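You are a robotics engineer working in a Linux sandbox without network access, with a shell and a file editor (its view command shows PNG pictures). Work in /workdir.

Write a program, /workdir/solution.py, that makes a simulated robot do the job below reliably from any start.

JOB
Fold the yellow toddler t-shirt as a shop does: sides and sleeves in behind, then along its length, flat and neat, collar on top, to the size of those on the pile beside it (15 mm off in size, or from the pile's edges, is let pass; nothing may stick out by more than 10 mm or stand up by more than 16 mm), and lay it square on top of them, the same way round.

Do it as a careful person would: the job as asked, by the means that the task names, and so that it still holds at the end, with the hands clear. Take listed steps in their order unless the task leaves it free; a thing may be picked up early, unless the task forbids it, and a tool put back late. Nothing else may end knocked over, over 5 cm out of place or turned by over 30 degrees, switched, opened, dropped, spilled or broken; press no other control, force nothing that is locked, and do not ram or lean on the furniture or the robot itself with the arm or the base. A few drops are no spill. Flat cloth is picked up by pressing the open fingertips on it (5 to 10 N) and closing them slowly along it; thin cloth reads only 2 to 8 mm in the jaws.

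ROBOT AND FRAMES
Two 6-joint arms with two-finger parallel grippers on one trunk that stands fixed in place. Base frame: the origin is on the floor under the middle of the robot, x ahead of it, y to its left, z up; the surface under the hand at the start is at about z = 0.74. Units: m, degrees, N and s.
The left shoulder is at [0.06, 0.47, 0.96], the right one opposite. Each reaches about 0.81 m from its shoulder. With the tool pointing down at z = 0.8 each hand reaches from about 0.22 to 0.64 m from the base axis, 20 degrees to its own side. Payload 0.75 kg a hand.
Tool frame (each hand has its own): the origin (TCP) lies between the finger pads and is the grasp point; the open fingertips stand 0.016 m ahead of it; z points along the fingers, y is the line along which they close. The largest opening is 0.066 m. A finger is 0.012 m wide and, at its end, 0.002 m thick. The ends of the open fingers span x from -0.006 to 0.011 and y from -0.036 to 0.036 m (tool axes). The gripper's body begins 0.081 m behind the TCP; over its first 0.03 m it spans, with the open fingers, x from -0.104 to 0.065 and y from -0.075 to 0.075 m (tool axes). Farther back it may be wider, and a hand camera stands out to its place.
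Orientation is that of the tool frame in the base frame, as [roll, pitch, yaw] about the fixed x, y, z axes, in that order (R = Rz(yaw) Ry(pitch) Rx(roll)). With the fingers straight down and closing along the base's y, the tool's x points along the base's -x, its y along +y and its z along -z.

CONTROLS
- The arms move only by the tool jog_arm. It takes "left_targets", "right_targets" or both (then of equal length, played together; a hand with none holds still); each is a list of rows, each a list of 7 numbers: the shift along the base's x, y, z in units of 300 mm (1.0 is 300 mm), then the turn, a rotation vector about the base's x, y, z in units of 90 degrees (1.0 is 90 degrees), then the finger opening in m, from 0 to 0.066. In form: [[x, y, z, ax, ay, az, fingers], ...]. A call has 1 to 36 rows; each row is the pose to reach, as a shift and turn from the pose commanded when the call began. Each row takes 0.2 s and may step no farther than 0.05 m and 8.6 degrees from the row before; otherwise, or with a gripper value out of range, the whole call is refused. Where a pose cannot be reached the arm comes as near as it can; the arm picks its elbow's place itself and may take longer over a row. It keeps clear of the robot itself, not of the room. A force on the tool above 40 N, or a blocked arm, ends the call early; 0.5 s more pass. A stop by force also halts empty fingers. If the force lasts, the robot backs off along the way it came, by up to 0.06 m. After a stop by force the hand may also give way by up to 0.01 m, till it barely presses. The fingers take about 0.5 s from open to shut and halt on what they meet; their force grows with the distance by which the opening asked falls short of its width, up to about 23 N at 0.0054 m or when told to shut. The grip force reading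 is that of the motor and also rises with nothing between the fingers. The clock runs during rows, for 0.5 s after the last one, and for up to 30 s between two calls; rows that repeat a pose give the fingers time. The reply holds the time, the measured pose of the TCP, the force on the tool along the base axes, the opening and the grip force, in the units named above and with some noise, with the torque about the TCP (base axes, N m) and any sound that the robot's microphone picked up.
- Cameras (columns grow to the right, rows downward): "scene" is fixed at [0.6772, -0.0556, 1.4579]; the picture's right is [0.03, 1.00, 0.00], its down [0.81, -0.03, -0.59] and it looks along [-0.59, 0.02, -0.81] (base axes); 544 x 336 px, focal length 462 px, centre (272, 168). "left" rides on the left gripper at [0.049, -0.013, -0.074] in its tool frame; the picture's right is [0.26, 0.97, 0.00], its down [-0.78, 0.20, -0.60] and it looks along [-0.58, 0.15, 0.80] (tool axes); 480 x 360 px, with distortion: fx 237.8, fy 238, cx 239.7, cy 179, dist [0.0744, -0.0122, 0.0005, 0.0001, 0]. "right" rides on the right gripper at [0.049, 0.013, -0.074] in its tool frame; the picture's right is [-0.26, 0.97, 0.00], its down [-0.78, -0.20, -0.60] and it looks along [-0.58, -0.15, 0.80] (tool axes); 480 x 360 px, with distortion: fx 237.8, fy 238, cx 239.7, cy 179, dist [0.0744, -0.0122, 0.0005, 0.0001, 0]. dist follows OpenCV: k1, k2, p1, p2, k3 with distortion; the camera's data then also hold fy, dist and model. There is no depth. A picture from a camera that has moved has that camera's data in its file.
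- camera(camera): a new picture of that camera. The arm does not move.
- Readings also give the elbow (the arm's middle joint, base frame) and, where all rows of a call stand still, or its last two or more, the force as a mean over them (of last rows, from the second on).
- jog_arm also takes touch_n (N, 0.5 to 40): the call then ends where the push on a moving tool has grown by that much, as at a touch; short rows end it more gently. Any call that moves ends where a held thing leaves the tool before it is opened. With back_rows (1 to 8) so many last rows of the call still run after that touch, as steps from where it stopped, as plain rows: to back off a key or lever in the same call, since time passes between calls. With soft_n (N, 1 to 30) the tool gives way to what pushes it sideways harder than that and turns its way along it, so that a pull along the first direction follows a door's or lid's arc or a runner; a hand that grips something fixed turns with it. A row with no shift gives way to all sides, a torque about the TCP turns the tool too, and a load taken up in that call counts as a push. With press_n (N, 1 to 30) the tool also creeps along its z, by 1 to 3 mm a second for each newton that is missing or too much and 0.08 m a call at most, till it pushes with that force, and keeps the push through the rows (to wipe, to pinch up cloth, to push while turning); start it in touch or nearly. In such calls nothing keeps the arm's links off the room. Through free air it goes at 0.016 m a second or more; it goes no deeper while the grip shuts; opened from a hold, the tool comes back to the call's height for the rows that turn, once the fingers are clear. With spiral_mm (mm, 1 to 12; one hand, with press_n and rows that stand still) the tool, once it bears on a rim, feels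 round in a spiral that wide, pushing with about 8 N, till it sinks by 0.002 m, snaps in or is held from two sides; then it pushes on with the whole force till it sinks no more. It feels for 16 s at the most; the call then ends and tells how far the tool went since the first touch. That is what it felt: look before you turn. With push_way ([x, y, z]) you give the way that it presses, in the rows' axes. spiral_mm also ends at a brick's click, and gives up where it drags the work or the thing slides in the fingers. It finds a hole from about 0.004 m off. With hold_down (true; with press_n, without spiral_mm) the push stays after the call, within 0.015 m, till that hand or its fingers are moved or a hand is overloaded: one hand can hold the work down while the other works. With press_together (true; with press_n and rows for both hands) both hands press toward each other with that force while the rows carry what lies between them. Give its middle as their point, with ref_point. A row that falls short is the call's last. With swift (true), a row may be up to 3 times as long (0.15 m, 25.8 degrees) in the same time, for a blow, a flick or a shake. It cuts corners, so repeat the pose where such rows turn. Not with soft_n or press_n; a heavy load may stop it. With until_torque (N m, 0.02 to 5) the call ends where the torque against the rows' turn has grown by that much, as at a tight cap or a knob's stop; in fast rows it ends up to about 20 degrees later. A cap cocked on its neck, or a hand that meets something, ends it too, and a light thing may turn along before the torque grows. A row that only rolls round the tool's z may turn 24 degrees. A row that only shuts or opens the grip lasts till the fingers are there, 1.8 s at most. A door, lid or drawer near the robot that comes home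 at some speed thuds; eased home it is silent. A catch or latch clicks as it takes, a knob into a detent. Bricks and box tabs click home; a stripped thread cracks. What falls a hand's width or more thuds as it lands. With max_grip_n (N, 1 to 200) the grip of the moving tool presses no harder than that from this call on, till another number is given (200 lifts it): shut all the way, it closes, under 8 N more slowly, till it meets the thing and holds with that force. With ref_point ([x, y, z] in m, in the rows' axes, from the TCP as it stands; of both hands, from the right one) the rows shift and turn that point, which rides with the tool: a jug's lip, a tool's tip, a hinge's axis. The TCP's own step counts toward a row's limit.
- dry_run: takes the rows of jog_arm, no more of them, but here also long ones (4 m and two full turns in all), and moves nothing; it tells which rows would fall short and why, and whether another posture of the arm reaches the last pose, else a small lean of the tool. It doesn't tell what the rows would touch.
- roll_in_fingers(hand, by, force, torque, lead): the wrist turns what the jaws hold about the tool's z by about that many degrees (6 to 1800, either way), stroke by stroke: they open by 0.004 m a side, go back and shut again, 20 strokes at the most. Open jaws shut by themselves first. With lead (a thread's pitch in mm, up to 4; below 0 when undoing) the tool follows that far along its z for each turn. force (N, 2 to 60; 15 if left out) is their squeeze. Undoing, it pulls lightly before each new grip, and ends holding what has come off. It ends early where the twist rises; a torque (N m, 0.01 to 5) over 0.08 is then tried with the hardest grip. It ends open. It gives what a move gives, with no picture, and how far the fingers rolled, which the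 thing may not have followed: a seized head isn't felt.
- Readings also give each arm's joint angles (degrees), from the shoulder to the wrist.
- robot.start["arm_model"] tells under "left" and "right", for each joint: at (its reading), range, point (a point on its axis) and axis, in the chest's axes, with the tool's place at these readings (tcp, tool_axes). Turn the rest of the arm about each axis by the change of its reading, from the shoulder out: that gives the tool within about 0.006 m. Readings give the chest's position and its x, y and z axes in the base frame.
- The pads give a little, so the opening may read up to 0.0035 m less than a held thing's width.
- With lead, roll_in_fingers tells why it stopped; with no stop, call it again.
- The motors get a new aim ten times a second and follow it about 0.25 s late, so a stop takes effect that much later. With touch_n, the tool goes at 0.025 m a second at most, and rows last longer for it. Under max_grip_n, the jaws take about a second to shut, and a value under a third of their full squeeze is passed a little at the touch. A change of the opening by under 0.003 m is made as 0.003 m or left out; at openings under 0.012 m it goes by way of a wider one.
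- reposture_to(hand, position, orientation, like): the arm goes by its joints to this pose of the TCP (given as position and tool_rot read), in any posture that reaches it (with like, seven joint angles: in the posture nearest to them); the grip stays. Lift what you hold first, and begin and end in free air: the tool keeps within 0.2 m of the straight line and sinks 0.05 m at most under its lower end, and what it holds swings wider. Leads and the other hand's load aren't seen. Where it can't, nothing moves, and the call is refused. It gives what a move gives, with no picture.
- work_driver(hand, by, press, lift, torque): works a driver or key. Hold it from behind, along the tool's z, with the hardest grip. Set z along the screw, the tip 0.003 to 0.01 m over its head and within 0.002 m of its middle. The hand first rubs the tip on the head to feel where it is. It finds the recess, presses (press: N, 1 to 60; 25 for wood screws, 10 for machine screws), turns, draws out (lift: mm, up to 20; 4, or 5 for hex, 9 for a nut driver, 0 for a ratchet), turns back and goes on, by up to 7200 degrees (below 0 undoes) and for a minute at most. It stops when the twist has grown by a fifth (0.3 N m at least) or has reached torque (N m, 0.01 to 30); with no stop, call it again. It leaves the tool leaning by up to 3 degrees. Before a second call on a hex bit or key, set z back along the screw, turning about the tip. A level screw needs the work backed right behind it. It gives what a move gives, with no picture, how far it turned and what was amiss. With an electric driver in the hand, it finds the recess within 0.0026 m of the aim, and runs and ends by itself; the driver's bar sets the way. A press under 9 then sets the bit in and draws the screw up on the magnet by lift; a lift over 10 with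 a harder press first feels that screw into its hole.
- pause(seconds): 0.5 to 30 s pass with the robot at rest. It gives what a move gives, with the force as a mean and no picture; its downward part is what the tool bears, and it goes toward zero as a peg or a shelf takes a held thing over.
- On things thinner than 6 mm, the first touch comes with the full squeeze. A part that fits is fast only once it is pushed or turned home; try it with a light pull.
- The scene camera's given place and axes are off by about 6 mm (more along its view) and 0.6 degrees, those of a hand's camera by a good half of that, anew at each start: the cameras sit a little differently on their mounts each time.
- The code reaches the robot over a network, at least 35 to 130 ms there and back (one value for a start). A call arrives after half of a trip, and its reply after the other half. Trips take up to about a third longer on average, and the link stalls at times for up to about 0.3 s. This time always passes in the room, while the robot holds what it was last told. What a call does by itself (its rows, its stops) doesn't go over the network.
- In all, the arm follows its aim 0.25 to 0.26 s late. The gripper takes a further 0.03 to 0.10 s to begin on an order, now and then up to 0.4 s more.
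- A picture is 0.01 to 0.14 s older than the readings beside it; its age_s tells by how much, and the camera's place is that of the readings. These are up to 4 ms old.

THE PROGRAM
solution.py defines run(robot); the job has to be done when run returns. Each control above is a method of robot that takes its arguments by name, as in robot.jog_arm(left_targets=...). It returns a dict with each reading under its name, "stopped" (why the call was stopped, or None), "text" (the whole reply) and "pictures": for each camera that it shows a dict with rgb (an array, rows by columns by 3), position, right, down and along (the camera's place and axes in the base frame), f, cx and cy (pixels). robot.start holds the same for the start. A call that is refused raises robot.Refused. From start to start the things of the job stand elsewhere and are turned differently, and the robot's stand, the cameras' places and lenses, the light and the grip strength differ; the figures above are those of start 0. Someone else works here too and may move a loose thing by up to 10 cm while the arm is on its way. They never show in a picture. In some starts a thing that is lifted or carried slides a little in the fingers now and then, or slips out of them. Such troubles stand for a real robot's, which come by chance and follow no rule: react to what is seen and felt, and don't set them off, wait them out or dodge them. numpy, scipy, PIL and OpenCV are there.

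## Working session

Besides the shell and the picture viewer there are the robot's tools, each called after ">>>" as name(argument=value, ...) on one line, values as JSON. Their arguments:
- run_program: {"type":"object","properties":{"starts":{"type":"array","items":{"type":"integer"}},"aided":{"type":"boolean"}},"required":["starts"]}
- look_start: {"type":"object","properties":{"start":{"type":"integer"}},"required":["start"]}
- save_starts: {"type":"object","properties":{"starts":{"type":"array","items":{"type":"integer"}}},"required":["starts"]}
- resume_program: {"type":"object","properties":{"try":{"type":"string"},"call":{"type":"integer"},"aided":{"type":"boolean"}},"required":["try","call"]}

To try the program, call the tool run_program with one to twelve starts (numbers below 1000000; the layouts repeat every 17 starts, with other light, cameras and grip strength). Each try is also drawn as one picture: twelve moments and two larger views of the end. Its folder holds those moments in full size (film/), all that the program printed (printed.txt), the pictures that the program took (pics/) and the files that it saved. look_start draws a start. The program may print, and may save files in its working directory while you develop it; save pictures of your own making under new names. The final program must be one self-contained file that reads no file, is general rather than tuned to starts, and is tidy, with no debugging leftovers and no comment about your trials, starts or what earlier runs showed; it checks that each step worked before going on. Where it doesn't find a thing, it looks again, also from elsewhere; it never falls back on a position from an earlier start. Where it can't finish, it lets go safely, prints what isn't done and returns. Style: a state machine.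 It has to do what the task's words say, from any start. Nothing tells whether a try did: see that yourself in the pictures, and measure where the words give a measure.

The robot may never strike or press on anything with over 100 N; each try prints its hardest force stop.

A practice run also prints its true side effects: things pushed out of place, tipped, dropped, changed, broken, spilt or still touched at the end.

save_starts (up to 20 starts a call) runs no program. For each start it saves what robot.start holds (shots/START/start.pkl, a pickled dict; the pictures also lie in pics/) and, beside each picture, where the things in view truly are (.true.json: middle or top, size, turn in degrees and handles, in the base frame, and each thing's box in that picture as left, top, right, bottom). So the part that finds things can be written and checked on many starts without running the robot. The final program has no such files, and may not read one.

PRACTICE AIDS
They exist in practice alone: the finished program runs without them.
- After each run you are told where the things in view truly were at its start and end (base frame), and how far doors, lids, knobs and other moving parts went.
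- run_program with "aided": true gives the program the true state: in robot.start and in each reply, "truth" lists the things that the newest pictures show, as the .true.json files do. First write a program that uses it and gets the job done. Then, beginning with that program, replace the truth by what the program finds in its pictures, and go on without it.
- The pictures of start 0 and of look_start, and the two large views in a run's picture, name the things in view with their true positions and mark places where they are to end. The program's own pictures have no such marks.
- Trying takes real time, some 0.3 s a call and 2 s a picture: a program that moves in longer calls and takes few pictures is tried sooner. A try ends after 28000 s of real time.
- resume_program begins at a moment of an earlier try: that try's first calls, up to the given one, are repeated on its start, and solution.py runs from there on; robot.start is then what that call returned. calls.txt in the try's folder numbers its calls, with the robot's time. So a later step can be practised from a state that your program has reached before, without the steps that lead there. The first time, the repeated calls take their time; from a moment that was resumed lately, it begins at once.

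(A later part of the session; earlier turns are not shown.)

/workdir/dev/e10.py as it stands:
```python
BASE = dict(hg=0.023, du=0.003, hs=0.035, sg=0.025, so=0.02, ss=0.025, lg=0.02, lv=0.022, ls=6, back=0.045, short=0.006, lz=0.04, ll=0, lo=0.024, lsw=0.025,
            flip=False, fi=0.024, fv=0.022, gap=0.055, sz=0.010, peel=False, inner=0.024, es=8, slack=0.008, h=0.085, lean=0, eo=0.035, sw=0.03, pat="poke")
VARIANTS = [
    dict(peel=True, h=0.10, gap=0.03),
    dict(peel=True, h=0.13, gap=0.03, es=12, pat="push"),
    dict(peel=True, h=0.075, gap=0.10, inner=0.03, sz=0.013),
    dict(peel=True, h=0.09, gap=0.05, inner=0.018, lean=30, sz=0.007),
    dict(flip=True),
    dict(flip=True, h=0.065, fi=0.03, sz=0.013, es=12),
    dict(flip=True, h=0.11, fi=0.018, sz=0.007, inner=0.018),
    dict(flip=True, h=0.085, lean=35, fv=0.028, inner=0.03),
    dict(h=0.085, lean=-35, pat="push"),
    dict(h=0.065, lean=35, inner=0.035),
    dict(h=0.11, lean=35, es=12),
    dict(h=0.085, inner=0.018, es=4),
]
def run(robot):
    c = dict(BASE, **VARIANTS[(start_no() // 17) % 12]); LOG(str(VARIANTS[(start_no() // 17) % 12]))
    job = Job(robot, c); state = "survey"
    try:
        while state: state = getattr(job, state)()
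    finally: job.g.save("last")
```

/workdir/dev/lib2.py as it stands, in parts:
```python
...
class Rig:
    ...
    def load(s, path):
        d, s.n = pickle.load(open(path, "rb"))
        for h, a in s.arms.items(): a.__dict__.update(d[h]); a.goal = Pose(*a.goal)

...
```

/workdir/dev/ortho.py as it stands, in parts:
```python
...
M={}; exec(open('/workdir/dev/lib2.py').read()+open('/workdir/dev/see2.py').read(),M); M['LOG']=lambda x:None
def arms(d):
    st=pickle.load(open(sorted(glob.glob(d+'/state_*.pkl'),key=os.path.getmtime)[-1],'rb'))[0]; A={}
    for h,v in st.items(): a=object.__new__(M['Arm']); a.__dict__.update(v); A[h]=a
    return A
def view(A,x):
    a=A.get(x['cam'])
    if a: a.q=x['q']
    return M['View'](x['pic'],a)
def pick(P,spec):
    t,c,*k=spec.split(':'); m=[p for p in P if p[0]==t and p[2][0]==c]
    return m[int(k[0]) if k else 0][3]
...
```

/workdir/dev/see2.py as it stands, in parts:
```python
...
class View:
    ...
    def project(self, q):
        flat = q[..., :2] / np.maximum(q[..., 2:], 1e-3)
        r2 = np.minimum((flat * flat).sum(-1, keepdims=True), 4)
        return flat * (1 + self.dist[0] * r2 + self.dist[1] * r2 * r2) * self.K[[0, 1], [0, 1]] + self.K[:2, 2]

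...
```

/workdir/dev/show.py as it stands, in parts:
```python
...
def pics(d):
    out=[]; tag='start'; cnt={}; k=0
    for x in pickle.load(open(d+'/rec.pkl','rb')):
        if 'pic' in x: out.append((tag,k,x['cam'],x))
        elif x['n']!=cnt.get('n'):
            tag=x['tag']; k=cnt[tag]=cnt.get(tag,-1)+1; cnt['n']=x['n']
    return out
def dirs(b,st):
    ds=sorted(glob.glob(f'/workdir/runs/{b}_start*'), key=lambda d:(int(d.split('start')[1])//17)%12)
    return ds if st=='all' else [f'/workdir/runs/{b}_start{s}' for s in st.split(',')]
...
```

View /tmp/a.png

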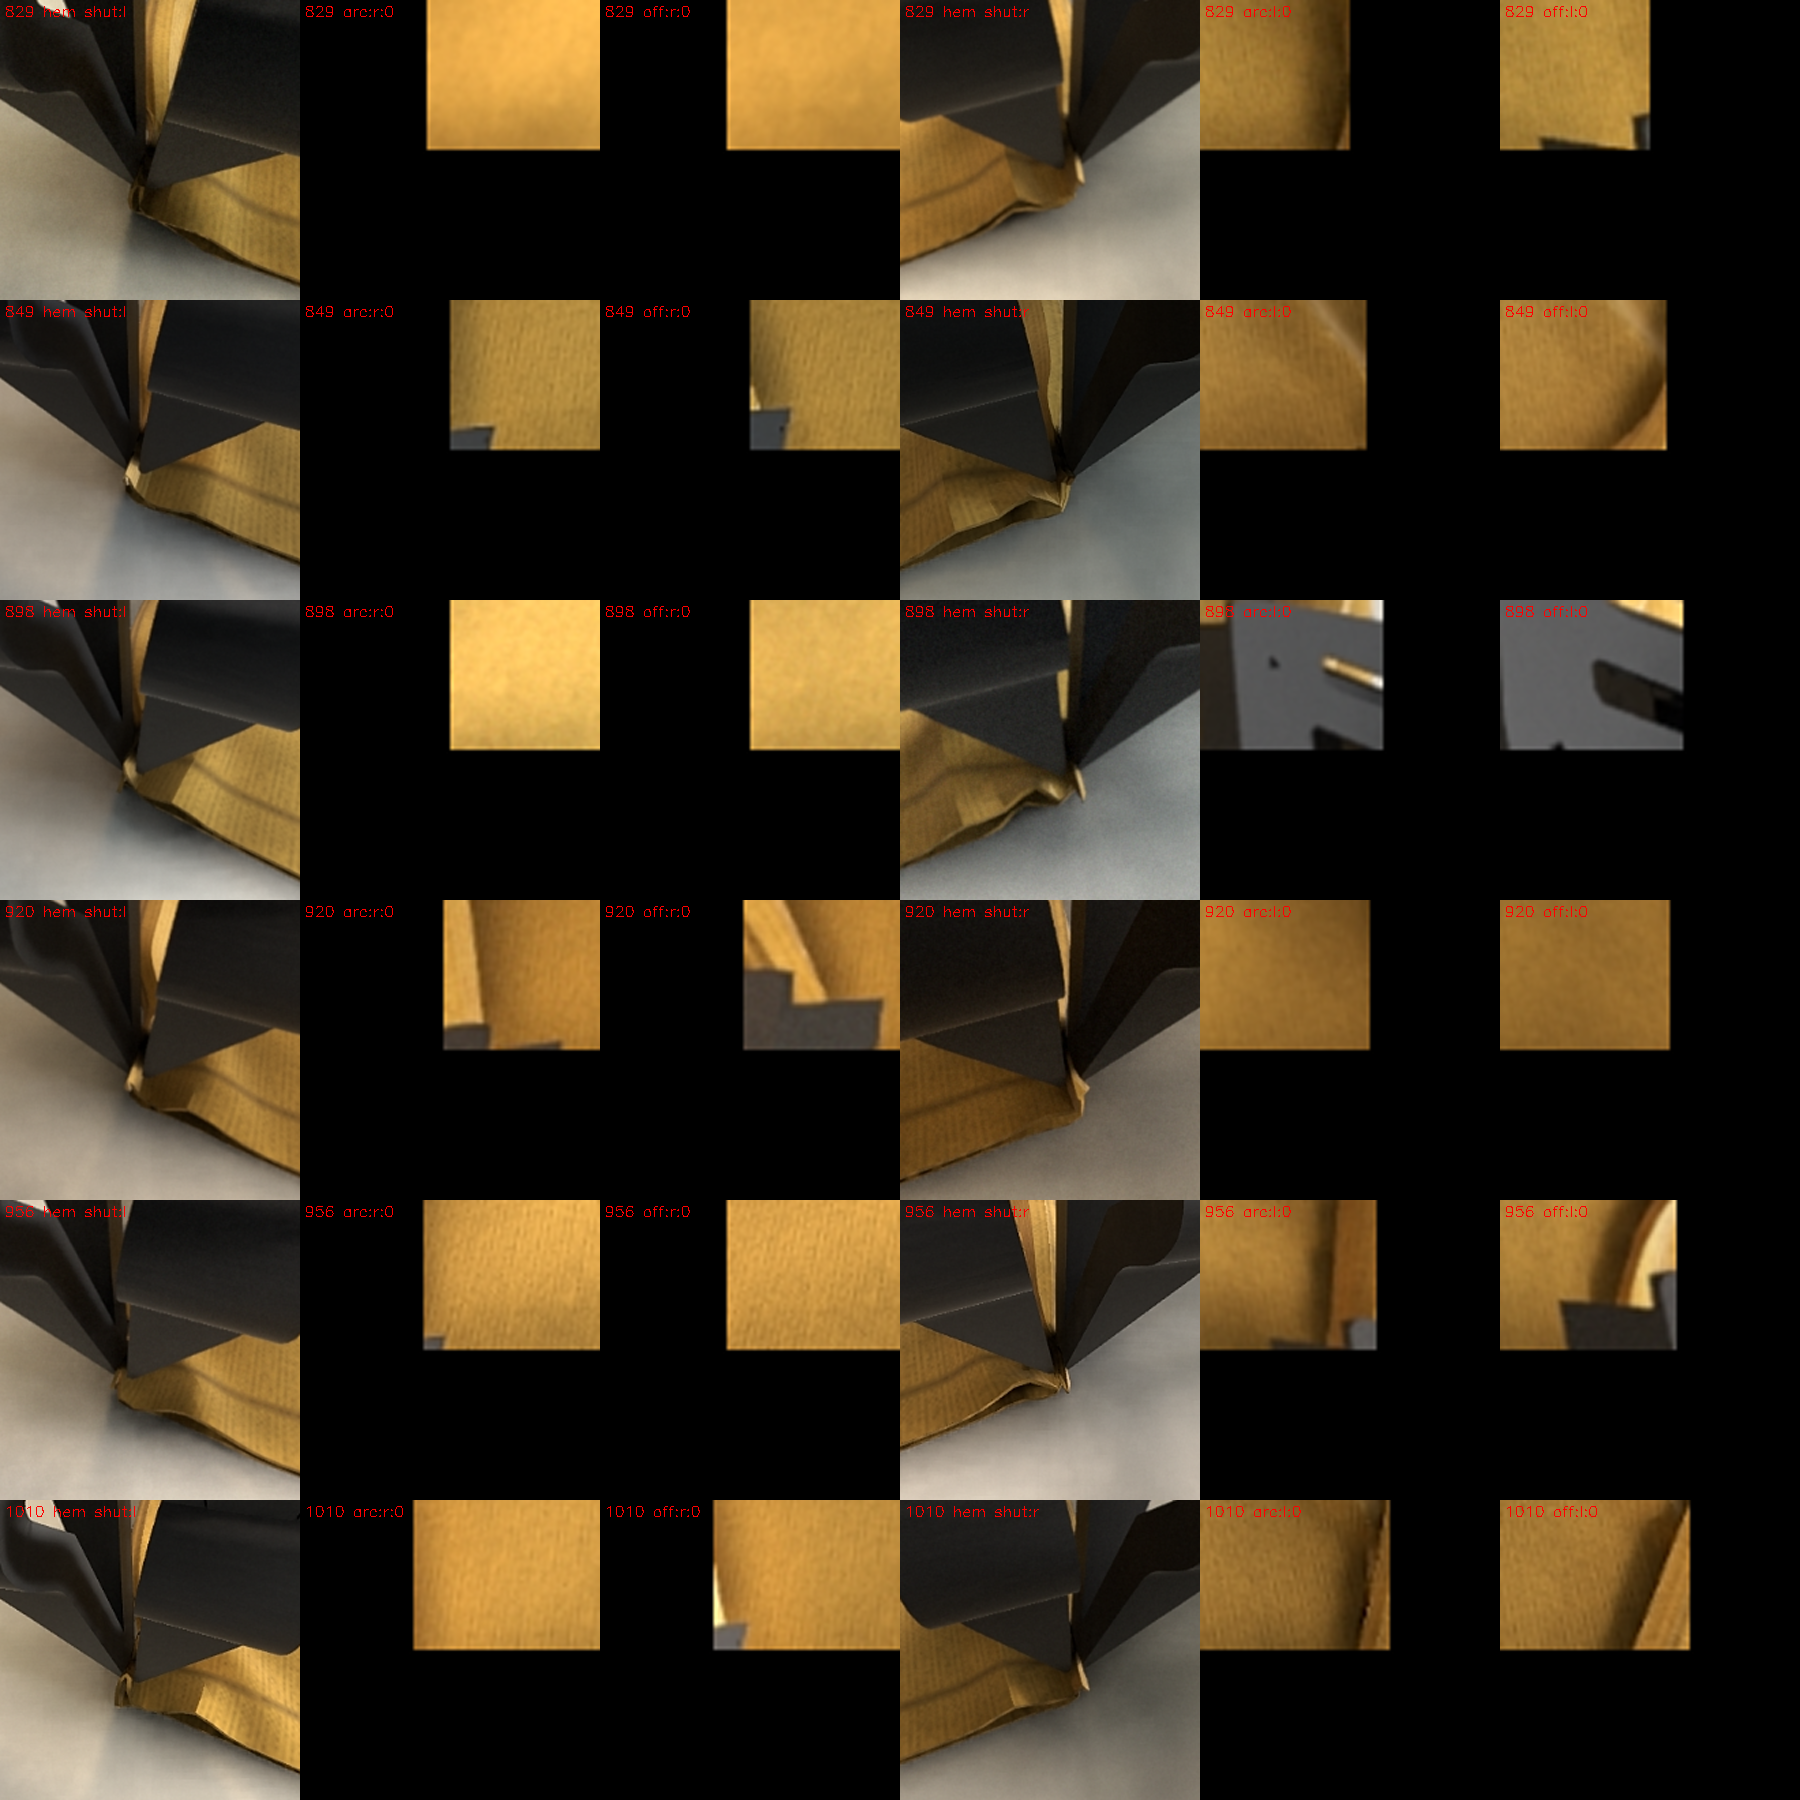

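```bash
cd /workdir/dev; cat > t10.py <<'E'
import pickle, numpy as np, sys
from show import pics, dirs
def Y(x):
    t=x['truth']; t=t['things'] if isinstance(t,dict) else t; y=[a for a in t if 'yellow' in a['name']]
    return y[0] if y else None
mm=lambda x: ' '.join(f'{1000*v:4.0f}' for v in x)
for d in dirs(sys.argv[1],'all'):
    P=pics(d); R=pickle.load(open(d+'/rec.pkl','rb')); out=d[-4:]
    for h,k,i,o in (('left',0,1,'r'),('right',2,0,'l')):
        tip=[x for x in R if x.get('tag')=='arc'][k]['goal'][0]; sg=np.array([1,1 if h=='left' else -1,1]); base=np.array([tip[0],tip[1],.74])
        for tag,cam in (('arc',o),('off',o),('strip','l')):
            y=Y([p for p in P if p[0]==tag and p[2][0]==cam][0][3]); out+=f" | {tag} "+(mm((np.array(y['own_corners'][i])-base)*sg) if y else '-')
        out+=' ||'
    print(out)
E
python3 t10.py 014; python3 t10.py 013; python3 show.py 014 829,849,898,920 4 330 "arc:r:0" "off:r:0" "half:r" "half:l"
```

```text
t829 | arc   -4   -2   19 | off    1   -3   25 | strip  -17   -7    8 || | arc  -12    3   17 | off  -15   46   14 | strip   -7    7   10 ||
t849 | arc   -5    0   14 | off    4  -10   12 | strip    1  -20    9 || | arc   -6    4   24 | off    6  -15   10 | strip    6  -24   11 ||
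t865 | arc  -15   -2   13 | off  -11  -10   14 | strip  -22   -2   10 || | arc  -17    5   15 | off  -13   26   13 | strip  -14  -11   11 ||
t867 | arc   -7    3   17 | off    2   -1   13 | strip   -9  -10    9 || | arc  -16   -0   14 | off  -15   43   18 | strip  -16    2   11 ||
t898 | arc   -6    1   16 | off   -1  -17   12 | strip   -4  -22   13 || | arc  -15   -0   18 | off   -6   -9   14 | strip  -17   -7    8 ||
t902 | arc  -13   -1   12 | off   -7  -22   15 | strip  -12  -31   16 || | arc  -16   -3   25 | off   -3  -22   10 | strip   -3  -23   13 ||
t920 | arc  -14    3   14 | off   -4  -15   11 | strip   -2  -22   11 || | arc  -18    4   22 | off  -16   -3   19 | strip  -14  -11   15 ||
t938 | arc  -15    4   19 | off   -7    2   14 | strip  -13  -11   15 || | arc  -18   -0   16 | off   -7  -15   17 | strip  -11  -16   13 ||
t956 | arc  -13   -4   17 | off   -8   -6   15 | strip  -15  -21    6 || | arc  -17    3   15 | off  -10    0   17 | strip  -15  -12   10 ||
t974 | arc  -16    1   15 | off  -11   -8   13 | strip  -14  -17   11 || | arc  -19    0   16 | off  -22   13   22 | strip  -19  -13   16 ||
t992 | arc  -14    0   17 | off   -4  -21   11 | strip   -9  -26   13 || | arc  -15    2   14 | off   -7   -9   15 | strip  -13  -10   14 ||
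1010 | arc  -11    4   21 | off  -11  -10   15 | strip  -10  -17   13 || | arc  -12   -2   10 | off   -5  -14   13 | strip   -6  -16   10 ||
t613 | arc   -7   -1   23 | off   -6  -21   15 | strip  -13  -35   14 || | arc  -10   -1   23 | off  -10   21   18 | strip  -14  -13   16 ||
t631 | arc  -12    2   16 | off   -5  -21   15 | strip   -1   50    9 || | arc  -21    4   16 | off  -21   44   16 | strip  -21   13   11 ||
t649 | arc  -15    2   16 | off   -2    1   17 | strip   -4  -17   10 || | arc  -17    1   15 | off   -9  -11   14 | strip  -21    3    7 ||
t667 | arc  -10   -5   16 | off  -20   56    7 | strip  -21  -17    7 || | arc  -16    6   15 | off  -16   47    4 | strip  -16  -21   15 ||
t685 | arc  -16    1   18 | off  -12   -5   14 | strip  -17  -16   12 || | arc  -20    1   17 | off  -15   24   14 | strip  -17   17   11 ||
t703 | arc  -12   -0   19 | off   -3  -19   16 | strip  -22  -24   14 || | arc  -16    5   17 | off  -12   11   14 | strip  -16   18   10 ||
t721 | arc   -4    0   20 | off   11  -31   23 | strip   11  -37   25 || | arc  -13   -3   17 | off   -5  -19   10 | strip  -11  -20   18 ||
t739 | arc  -10   -3   22 | off  -15    7   18 | strip  -10   -6   16 || | arc  -13    2   15 | off  -10    7   21 | strip  -14    0    7 ||
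t757 | arc  -16    2   24 | off  -19   54   23 | strip  -26   -8    7 || | arc  -17    0   17 | off  -19    1   19 | strip  -22    3    8 ||
t775 | arc  -17    4   22 | off  -18   -0   23 | strip  -23  -21   19 || | arc  -14    1   19 | off  -11  -21   18 | strip  -20    9    7 ||
t793 | arc  -18    4   16 | off  -22   32    9 | strip  -19  -21   22 || | arc  -20    4   15 | off  -14   -1   15 | strip   -9   -5   15 ||
t811 | arc   -9    1   17 | off  -13   -5   23 | strip   -7  -37   15 || | arc  -11   -1   13 | off   -1   -9   14 | strip  -12   -2   18 ||
```

View /tmp/a.png

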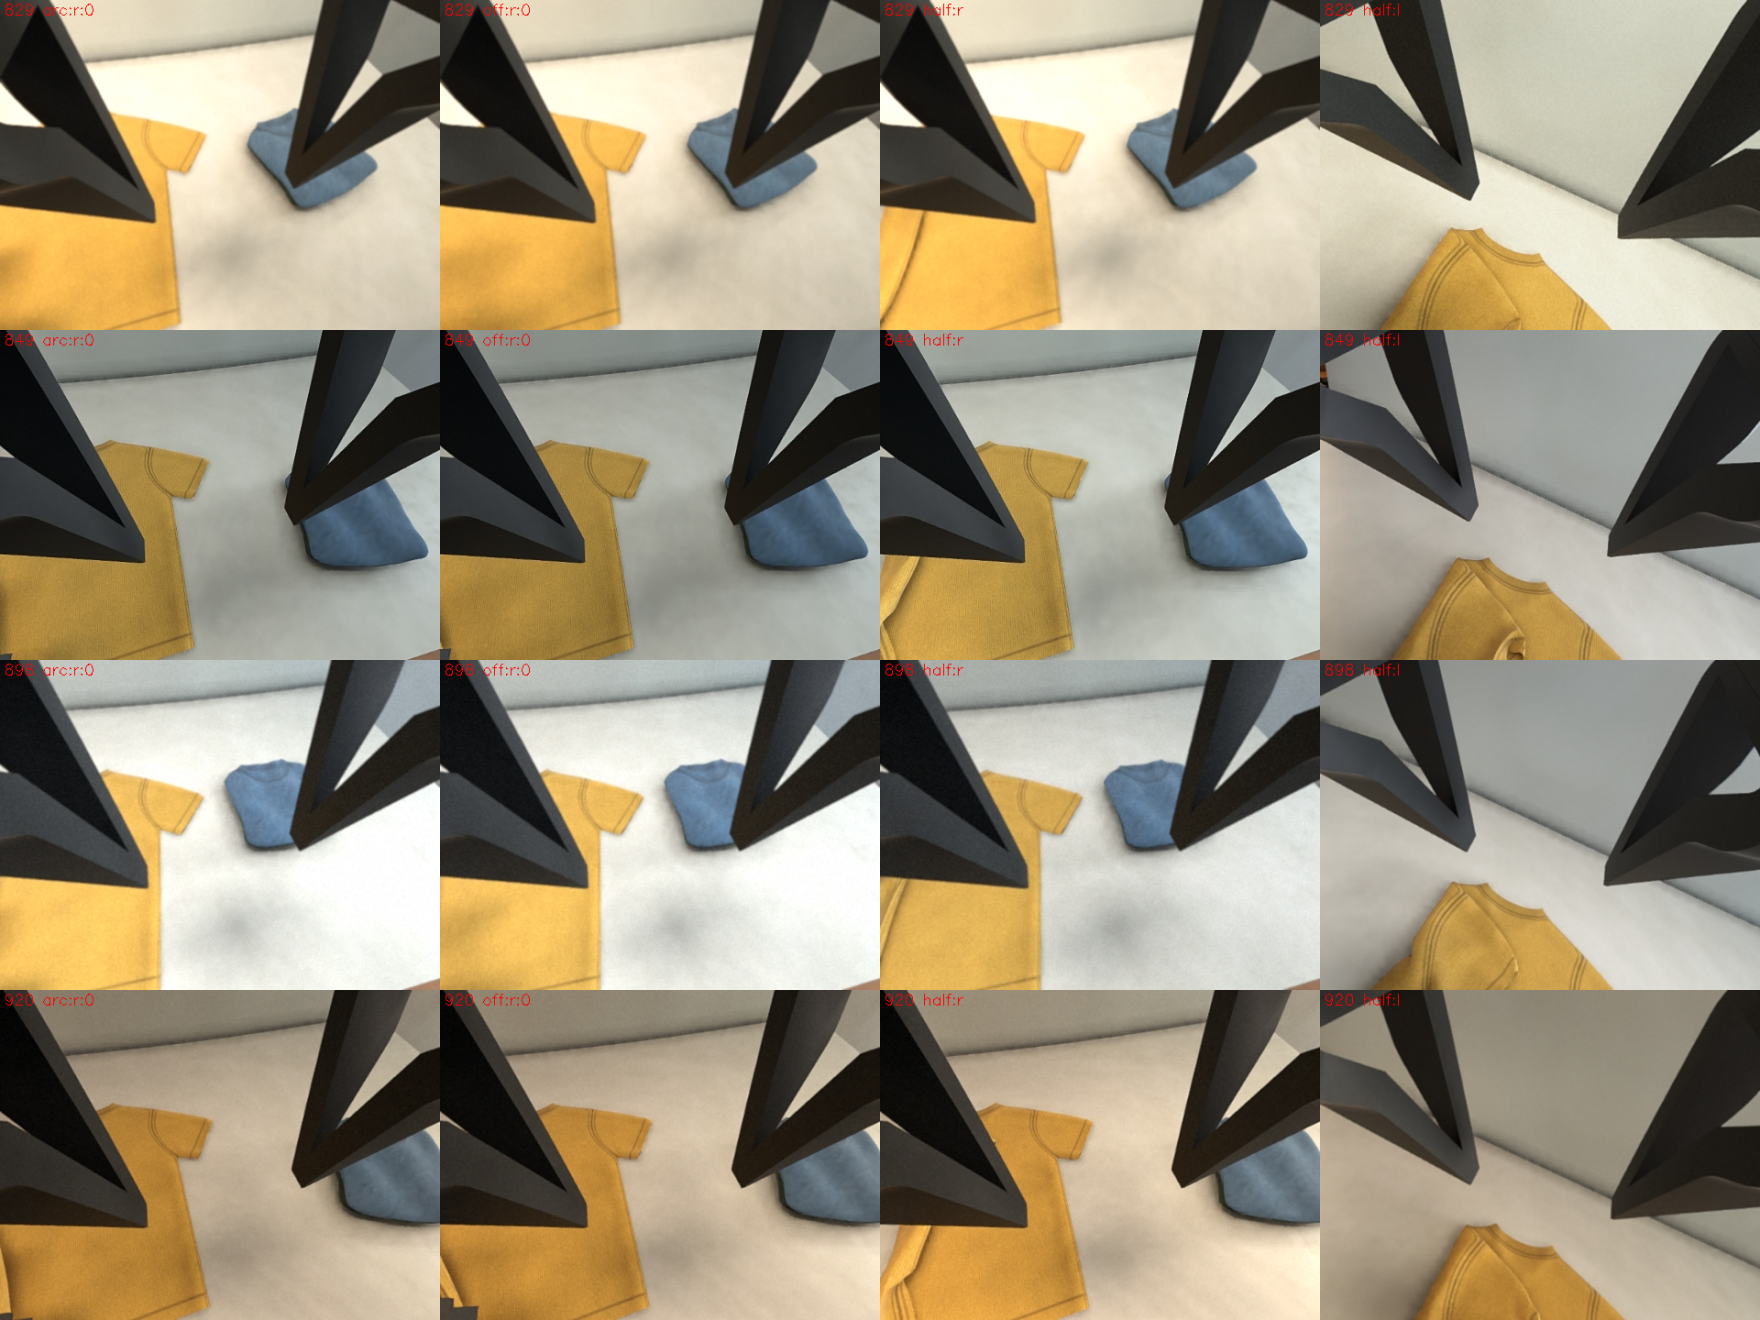

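```bash
cd /workdir/dev; cat > t11.py <<'E'
import sys; sys.argv=['x']
from ortho import *
import itertools
d=dirs('014','829')[0]; P=pics(d); A=arms(d); a=A['right']; x=pick(P,'slid:r'); v=view(A,x)
dark=cv2.dilate((v.rgb.max(2)<0.3).astype(np.uint8),np.ones((9,9))); n,lab=cv2.connectedComponents(dark); 
free=~np.isin(lab,[lab[350,30],lab[340,470],lab[355,100],lab[355,400]]) | (dark==0); free[:4]=free[-4:]=0; free[:,:4]=free[:,-4:]=0
cv2.imwrite('/tmp/free.png',free*255)
D=cv2.distanceTransform(free.astype(np.uint8),cv2.DIST_L2,3)
c,R=a.camera; rect=np.array([[u,w,0.01] for u in np.linspace(-.11,.11,12) for w in np.linspace(-.1,.1,11)]); res=[]
for yaw0 in (-90,0):
  for z in (0.15,0.18,0.21,0.24):
    best=[]
    for du,dv,lean,dy in itertools.product(np.arange(-.06,.07,.01),np.arange(-.06,.07,.01),(-10,0,10,20),(-15,0,15)):
        T=M['attitude'](yaw0+dy,-lean); tip=np.array([du,dv,z]); C=tip-0.016*T[:,2]+T@c; uv=v.project((rect-C)@(T@R)).round().astype(int)
        ok=(uv>=0).all() and (uv[:,0]<480).all() and (uv[:,1]<360).all()
        if ok: best.append((round(float(D[uv[:,1],uv[:,0]].min()),1),round(du,2),round(dv,2),lean,dy,C.round(3).tolist()))
    print(yaw0,z,sorted(best)[::-1][:3])
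E
python3 t11.py
```

```text
-90 0.15 [(0.0, np.float64(0.06), np.float64(0.06), 20, 15, [0.068, 0.078, 0.25]), (0.0, np.float64(0.06), np.float64(0.06), 20, 0, [0.073, 0.075, 0.25]), (0.0, np.float64(0.06), np.float64(0.06), 20, -15, [0.076, 0.071, 0.25])]
-90 0.18 [(0.0, np.float64(0.06), np.float64(0.06), 20, 15, [0.068, 0.078, 0.28]), (0.0, np.float64(0.06), np.float64(0.06), 20, 0, [0.073, 0.075, 0.28]), (0.0, np.float64(0.06), np.float64(0.06), 20, -15, [0.076, 0.071, 0.28])]
-90 0.21 [(0.0, np.float64(0.06), np.float64(0.06), 20, 15, [0.068, 0.078, 0.31]), (0.0, np.float64(0.06), np.float64(0.06), 20, 0, [0.073, 0.075, 0.31]), (0.0, np.float64(0.06), np.float64(0.06), 20, -15, [0.076, 0.071, 0.31])]
-90 0.24 [(0.0, np.float64(0.06), np.float64(0.06), 20, 15, [0.068, 0.078, 0.34]), (0.0, np.float64(0.06), np.float64(0.06), 20, 0, [0.073, 0.075, 0.34]), (0.0, np.float64(0.06), np.float64(0.06), 20, -15, [0.076, 0.071, 0.34])]
0 0.15 [(0.0, np.float64(-0.02), np.float64(0.06), 20, 15, [-0.038, 0.068, 0.25]), (0.0, np.float64(-0.02), np.float64(0.06), 20, 0, [-0.035, 0.073, 0.25]), (0.0, np.float64(-0.02), np.float64(0.06), 20, -15, [-0.031, 0.076, 0.25])]
0 0.18 [(0.0, np.float64(-0.01), np.float64(0.06), 20, 15, [-0.028, 0.068, 0.28]), (0.0, np.float64(-0.01), np.float64(0.06), 20, 0, [-0.025, 0.073, 0.28]), (0.0, np.float64(-0.01), np.float64(0.06), 20, -15, [-0.021, 0.076, 0.28])]
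0 0.21 [(0.0, np.float64(0.0), np.float64(0.06), 20, 15, [-0.018, 0.068, 0.31]), (0.0, np.float64(0.0), np.float64(0.06), 20, 0, [-0.015, 0.073, 0.31]), (0.0, np.float64(0.0), np.float64(0.06), 20, -15, [-0.011, 0.076, 0.31])]
0 0.24 [(0.0, np.float64(0.01), np.float64(0.06), 20, 15, [-0.008, 0.068, 0.34]), (0.0, np.float64(0.01), np.float64(0.06), 20, 0, [-0.005, 0.073, 0.34]), (0.0, np.float64(0.01), np.float64(0.06), 20, -15, [-0.001, 0.076, 0.34])][ WARN:0@0.238] global loadsave.cpp:1063 imwrite_ Unsupported depth image for selected encoder is fallbacked to CV_8U.
```

```bash
cd /workdir/dev; ls -la; wc -l lib2.py see2.py exp4.py e10.py; cat lib2.py
```

```text
total 61740
drwxr-xr-x 2 agent agent     4096 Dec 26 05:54 .
drwxr-xr-x 7 agent agent     4096 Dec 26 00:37 ..
-rw-r--r-- 1 agent agent 62945568 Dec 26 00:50 cam.pkl
-rw-r--r-- 1 agent agent      839 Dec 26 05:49 crop.py
-rw-r--r-- 1 agent agent     1197 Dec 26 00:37 e1.py
-rw-r--r-- 1 agent agent     1164 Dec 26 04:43 e10.py
-rw-r--r-- 1 agent agent     1528 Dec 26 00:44 e2.py
-rw-r--r-- 1 agent agent     1548 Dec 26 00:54 e3.py
-rw-r--r-- 1 agent agent     1154 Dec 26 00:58 e4.py
-rw-r--r-- 1 agent agent     2217 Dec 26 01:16 e5.py
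-rw-r--r-- 1 agent agent     3090 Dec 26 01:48 e6.py
-rw-r--r-- 1 agent agent     1467 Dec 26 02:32 e7.py
-rw-r--r-- 1 agent agent     2020 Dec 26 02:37 e8.py
-rw-r--r-- 1 agent agent     1819 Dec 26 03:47 e9.py
-rw-r--r-- 1 agent agent     5015 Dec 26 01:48 exp1.py
-rw-r--r-- 1 agent agent    14319 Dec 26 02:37 exp2.py
-rw-r--r-- 1 agent agent    17641 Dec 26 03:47 exp3.py
-rw-r--r-- 1 agent agent    18729 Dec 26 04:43 exp4.py
-rw-r--r-- 1 agent agent      384 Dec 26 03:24 film.py
-rw-r--r-- 1 agent agent     4677 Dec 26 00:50 fitcam.py
-rw-r--r-- 1 agent agent     1968 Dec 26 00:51 fitoff.py
-rw-r--r-- 1 agent agent     3081 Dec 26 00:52 fitservo.py
-rw-r--r-- 1 agent agent     1352 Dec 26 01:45 fitservo2.py
-rw-r--r-- 1 agent agent     4731 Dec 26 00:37 lib0.py
-rw-r--r-- 1 agent agent    12103 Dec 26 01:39 lib1.py
-rw-r--r-- 1 agent agent    10325 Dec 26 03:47 lib2.py
-rw-r--r-- 1 agent agent     3987 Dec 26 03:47 mock.py
-rw-r--r-- 1 agent agent      681 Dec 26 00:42 mont.py
-rw-r--r-- 1 agent agent     1967 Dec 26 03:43 ortho.py
-rw-r--r-- 1 agent agent    11904 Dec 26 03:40 see1.py
-rw-r--r-- 1 agent agent    15964 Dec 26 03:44 see2.py
-rw-r--r-- 1 agent agent     1323 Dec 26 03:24 show.py
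-rw-r--r-- 1 agent agent     1991 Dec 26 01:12 t1.py
-rw-r--r-- 1 agent agent      797 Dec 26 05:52 t10.py
-rw-r--r-- 1 agent agent     1170 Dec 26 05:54 t11.py
-rw-r--r-- 1 agent agent     2169 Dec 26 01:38 t2.py
-rw-r--r-- 1 agent agent     1017 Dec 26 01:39 t3.py
-rw-r--r-- 1 agent agent     2384 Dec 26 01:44 t4.py
-rw-r--r-- 1 agent agent     2607 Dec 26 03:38 t5.py
-rw-r--r-- 1 agent agent      520 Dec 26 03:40 t6.py
-rw-r--r-- 1 agent agent     1822 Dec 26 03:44 t7.py
-rw-r--r-- 1 agent agent      978 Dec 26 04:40 t8.py
-rw-r--r-- 1 agent agent      583 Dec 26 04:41 t9.py
-rw-r--r-- 1 agent agent     1272 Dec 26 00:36 util.py
-rw-r--r-- 1 agent agent      992 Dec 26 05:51 zoom.py
  190 lib2.py
  297 see2.py
  227 exp4.py
   22 e10.py
  736 total
import copy, math, time, pickle, os
from collections import namedtuple
import numpy as np, cv2
from scipy.spatial.transform import Rotation as Rot

HANDS = ("left", "right")
UP = np.array([0.0, 0.0, 1.0])
TIP = 0.016
WRIST = 0.200 + TIP
REACH = 0.590
TABLE = 0.74
Pose = namedtuple("Pose", "tip rot grip push", defaults=(0.0,))

def rotv(v): return cv2.Rodrigues(np.asarray(v, float))[0]
def logm(R): return Rot.from_matrix(R).as_rotvec()
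def unit(v): v = np.asarray(v, float); return v / np.linalg.norm(v)
def rz(d): return rotv([0, 0, math.radians(d)])
def ry(d): return rotv([0, math.radians(d), 0])
def rx(d): return rotv([math.radians(d), 0, 0])
def attitude(yaw, lean=0.0, side=0.0):
    return rz(yaw) @ rx(side) @ ry(-lean) @ np.diag([-1.0, 1.0, -1.0])

class Arm:
    JOINTS = [0, 1, 3, 4, 5, 6]
    SAG = np.radians([0, 0.14, 0.14, 0.6, 0.6, 0])
    FRICTION = np.radians([0.24, 0.63, 0.46, 0.12, 0.06, 0.31])
    GIVE = 1 / np.array([200, 250, 200, 65, 65, 16])
    def __init__(s, name, start):
        s.name = name; s.side = 1 if name == "left" else -1
        m = start["arm_model"][name]; chest = np.array(start["chest position"]); idx = s.JOINTS
        s.q0 = np.radians(np.array(m["at"])[idx]); s.limits = np.radians(np.array(m["range"])[idx])
        s.points = np.array(m["point"])[idx] + chest
        s.axes = np.array([unit(a) for a in np.array(m["axis"])[idx]])
        s.tcp0 = np.array(m["tcp"]) + chest
        s.rot0 = Rot.from_matrix(np.array(m["tool_axes"]).T).as_matrix()
        s.shoulder = s.points[1]
        s.offsets = np.zeros(6); s.mount = np.zeros(6); s.stick = np.zeros(6); s.bias = np.zeros(6)
        s.take(start); s.resync()
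        p = start["pictures"][name]
        s.camera = (s.read_R.T @ (p["position"] - s.read_p), s.read_R.T @ Rot.from_matrix(np.array([p["right"], p["down"], p["along"]]).T).as_matrix())
    def fk(s, q):
        R, t, P, A = np.eye(3), np.zeros(3), [], []
        for point, axis, angle in zip(s.points, s.axes, q - s.q0):
            P.append(R @ point + t); A.append(R @ axis)
            turn = rotv(axis * angle)
            t = t + R @ (point - turn @ point); R = R @ turn
        P, A, p, R = np.array(P), np.array(A), R @ s.tcp0 + t, R @ s.rot0
        J = np.vstack([np.cross(A, p - P).T, A.T])
        G = np.zeros(6)
        for c, w, n in (((P[1] + P[2]) / 2, 7.8, 2), ((P[2] + P[4]) / 2, 8.8, 4), (P[4] + 0.09 * R[:, 2], 7.8, 6)):
            G[:n] += w * ((c - P[:n])[:, 0] * A[:n, 1] - (c - P[:n])[:, 1] * A[:n, 0])
        return p, R, J, G
    def ik(s, p, R, q):
        w = np.array([1, 1, 1, 0.2, 0.2, 0.2])
        for _ in range(40):
            pp, RR, J, _ = s.fk(q)
            e = w * np.r_[p - pp, cv2.Rodrigues(R @ RR.T)[0].ravel()]
            if np.linalg.norm(e) < 1e-4: break
            J = J * w[:, None]
            dq = J.T @ np.linalg.solve(J @ J.T + 2e-5 * np.eye(6), e)
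            q = np.clip(q + dq * min(1, 0.3 / np.abs(dq).max()), s.limits[:, 0], s.limits[:, 1])
        return q, np.linalg.norm(e)
    def take(s, r):
        s.q = np.radians(np.array(r[s.name + "_joint angles"])[s.JOINTS])
        s.read_p = np.array(r[s.name + "_position"], float)
        s.read_R = Rot.from_euler("xyz", r[s.name + "_tool_rot"], degrees=True).as_matrix()
        s.opening = r[s.name + "_opening"]; s.force = np.array(r[s.name + "_ft_force"])
    def where(s):
        p0, R0 = s.fk(s.q)[:2]; p1, R1 = s.fk(s.q + s.offsets)[:2]
        R = R1 @ R0.T @ s.read_R
        return s.read_p + p1 - p0 + TIP * R[:, 2], R
    def resync(s):
        s.stick = np.zeros(6); s.bias = np.zeros(6); s.q_goal = s.q.copy()
        s.goal = Pose(*s.where(), min(s.opening, 0.066))
        s.sent = s.command(s.goal)
    def command(s, pose):
        q, miss = s.ik(pose.tip - TIP * pose.rot[:, 2], pose.rot, s.q_goal + s.offsets)
        s.miss = miss
        if miss > 0.002: LOG(f"   IK miss {s.name} {miss:.4f} {np.degrees(q).round(0)}")
        J, G = s.fk(q)[2:]
        q = q - s.offsets
        s.stick = np.clip(s.stick + 2 * (q - s.q_goal), -s.FRICTION, s.FRICTION)
        s.q_goal = q
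        p, R = s.fk(q - s.SAG * G + s.stick - s.GIVE * J[2] * pose.push)[:2]
        s.goal = pose
        return p + s.bias[:3], rotv(s.bias[3:]) @ R
    def error(s):
        tip, R = s.where()
        return np.r_[s.goal.tip - tip, logm(s.goal.rot @ R.T)]
    def within_reach(s, tip, R, axis=None):
        """Lean R outward (about axis, if given) till the wrist is in reach."""
        out = np.cross(tip - s.shoulder, UP)
        axis = unit(out) if axis is None else axis * np.sign(axis @ out)
        for lean in np.radians(np.arange(0, 60, 0.5)):
            Q = rotv(axis * lean) @ R
            if np.linalg.norm(tip - WRIST * Q[:, 2] - s.shoulder) <= REACH: break
        return Q

def blend(a, b, t):
    return Pose(a.tip + (b.tip - a.tip) * t, rotv(logm(b.rot @ a.rot.T) * t) @ a.rot, a.grip + (b.grip - a.grip) * t, a.push + (b.push - a.push) * t)

_log = []
def LOG(x):
    with open("log.txt", "a") as f: f.write(x + "\n")

class Rig:
    def __init__(s, robot):
        s.robot = robot; s.seen = s.last = robot.start; s.n = 0; s.rec = []
        s.arms = {h: Arm(h, robot.start) for h in HANDS}
    def take(s, r):
        s.last = r; s.n += 1
        for a in s.arms.values(): a.take(r)
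    def play(s, paths, tag="", learn=0.0, **kw):
        n = len(next(iter(paths.values()))); size = math.ceil(n / math.ceil(n / 36))
        for k in range(0, n, size):
            args = {}
            for h, path in paths.items():
                arm = s.arms[h]; p0, R0 = arm.sent; rows = []
                for pose in path[k:k + size]:
                    p, R = arm.command(pose)
                    dp, dw = p - arm.sent[0], logm(R @ arm.sent[1].T)
                    f = min(1, 0.049 / (np.linalg.norm(dp) + 1e-9), 0.148 / (np.linalg.norm(dw) + 1e-9))
                    p, R = arm.sent = arm.sent[0] + f * dp, rotv(f * dw) @ arm.sent[1]
                    rows.append([*((p - p0) / 0.3).tolist(), *(logm(R @ R0.T) / (math.pi / 2)).tolist(), float(np.clip(pose.grip, 0, 0.066))])
                args[h + "_targets"] = rows
            s.take(s.robot.jog_arm(**args, **kw))
            L = s.last
            LOG(f"[{s.n} {tag}] t={L['clock']} " + " | ".join(l[:200] for l in L["text"].split("\n") if "row" in l or "sound" in l or "heard" in l))
            for h in paths:
                a = s.arms[h]; e = a.error()
                LOG(f"    {h[0]} tip={np.round(a.where()[0],4).tolist()} err={np.round(-1000*e[:3],1).tolist()} rerr={np.round(-np.degrees(e[3:]),1).tolist()} F={L[h+'_ft_force']} o={a.opening} g={L[h+'_finger_force']} q={np.degrees(a.q).round().astype(int).tolist()}")
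                s.rec.append(dict(n=s.n, tag=tag, h=h, q=a.q, q_goal=a.q_goal, sent=a.sent, bias=a.bias.copy(), read={k: v for k, v in L.items() if k != "pictures"}, goal=tuple(a.goal)))
            if L["stopped"] or "out of reach" in L["text"]:
                for h in paths:
                    g = s.arms[h].goal.grip; s.arms[h].resync(); s.arms[h].goal = s.arms[h].goal._replace(grip=g)
                return False
        for h in paths:
            a = s.arms[h]; e = a.error()
            a.bias += learn * np.r_[e[:3] - np.cross(e[3:], TIP * a.goal.rot[:, 2]), e[3:]]
        return True
    def can_reach(s, h, poses):
        arm = copy.copy(s.arms[h]); p0, R0 = arm.sent; rows = []
        for pose in poses:
            p, R = arm.command(pose)
            if arm.miss > 0.002 or arm.q_goal[4] < math.radians(12): return False
            rows.append([*((p - p0) / 0.3).tolist(), *(logm(R @ R0.T) / (math.pi / 2)).tolist(), float(np.clip(pose.grip, 0, 0.066))])
        text = s.robot.dry_run(**{h + "_targets": rows})["text"]; s.n += 1; LOG("    DRY " + text[:200])
        return "every row is in reach" in text
    def leg(s, starts, goals, step=0.035, turn=7.0, n=1):
        for h, b in goals.items():
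            a = starts[h]
            n = max(n, math.ceil(np.linalg.norm(b.tip - a.tip) / step), math.ceil(np.degrees(np.linalg.norm(logm(b.rot @ a.rot.T))) / turn))
        paths = {h: [blend(starts[h], b, (k + 1) / n) for k in range(n)] for h, b in goals.items()}
        return {h: [p._replace(rot=s.arms[h].within_reach(p.tip, p.rot)) for p in path] for h, path in paths.items()}
    def go(s, *stages, step=0.035, turn=7.0, n=1, hold=0, **kw):
        now = {h: s.arms[h].goal for h in stages[0]}; paths = {h: [] for h in now}
        for goals in stages:
            for h, path in s.leg(now, goals, step, turn, n).items(): paths[h] += path
            now = goals
        return s.play({h: p + p[-1:] * hold for h, p in paths.items()}, **kw)
    def now(s, h, d=(0, 0, 0), **kw):
        g = s.arms[h].goal
        return g._replace(tip=g.tip + d, **kw)
    def pic(s, cam):
        r = s.robot.camera(camera=cam); s.n += 1; s.seen = r
        s.rec.append(dict(pic=r["pictures"][cam], n=s.n, cam=cam, q=s.arms[cam].q if cam in s.arms else None, keys=list(r), truth=r.get("truth")))
        return r["pictures"][cam]
    def truth(s):
        t = s.seen["truth"]; t = t["things"] if isinstance(t, dict) else t
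        t = [x for x in t if "yellow" in x["name"]]
        if t: LOG(f"    TRUTH {t[0]['own_corners']} neck {t[0]['neck']} top {t[0]['top_z']} c {t[0]['centre']} box {t[0]['corners']}"); return t[0]
    def save(s, name):
        pickle.dump(s.rec, open("rec.pkl", "wb"))
        pickle.dump(({h: dict(a.__dict__, goal=tuple(a.goal)) for h, a in s.arms.items()}, s.n), open(f"state_{name}.pkl", "wb"))
        LOG(f"== saved {name} at call {s.n}")
    def load(s, path):
        d, s.n = pickle.load(open(path, "rb"))
        for h, a in s.arms.items(): a.__dict__.update(d[h]); a.goal = Pose(*a.goal)

class Frame:
    def __init__(s, o, yaw): s.o = np.array([o[0], o[1], TABLE]); s.yaw = yaw; s.R = rz(yaw)
    def at(s, u, v, z=0.0): return s.o + s.R @ np.array([u, v, z])
def true_frame(T):
    c = np.array(T["own_corners"])[:, :2]; o = (c[0] + c[1]) / 2; v = (c[1] - c[0]) + (c[2] - c[3])
    u = unit((c[2] + c[3]) / 2 - o) + unit(np.array(T["neck"][:2]) - o) + 2 * unit([v[1], -v[0]]); u = unit(u)
    return Frame(o - 0.0028 * u, math.degrees(math.atan2(u[1], u[0])))
def start_no():
    import re
    m = re.search(r"start(\d+)", os.getcwd()); return int(m.group(1)) if m else -1
```

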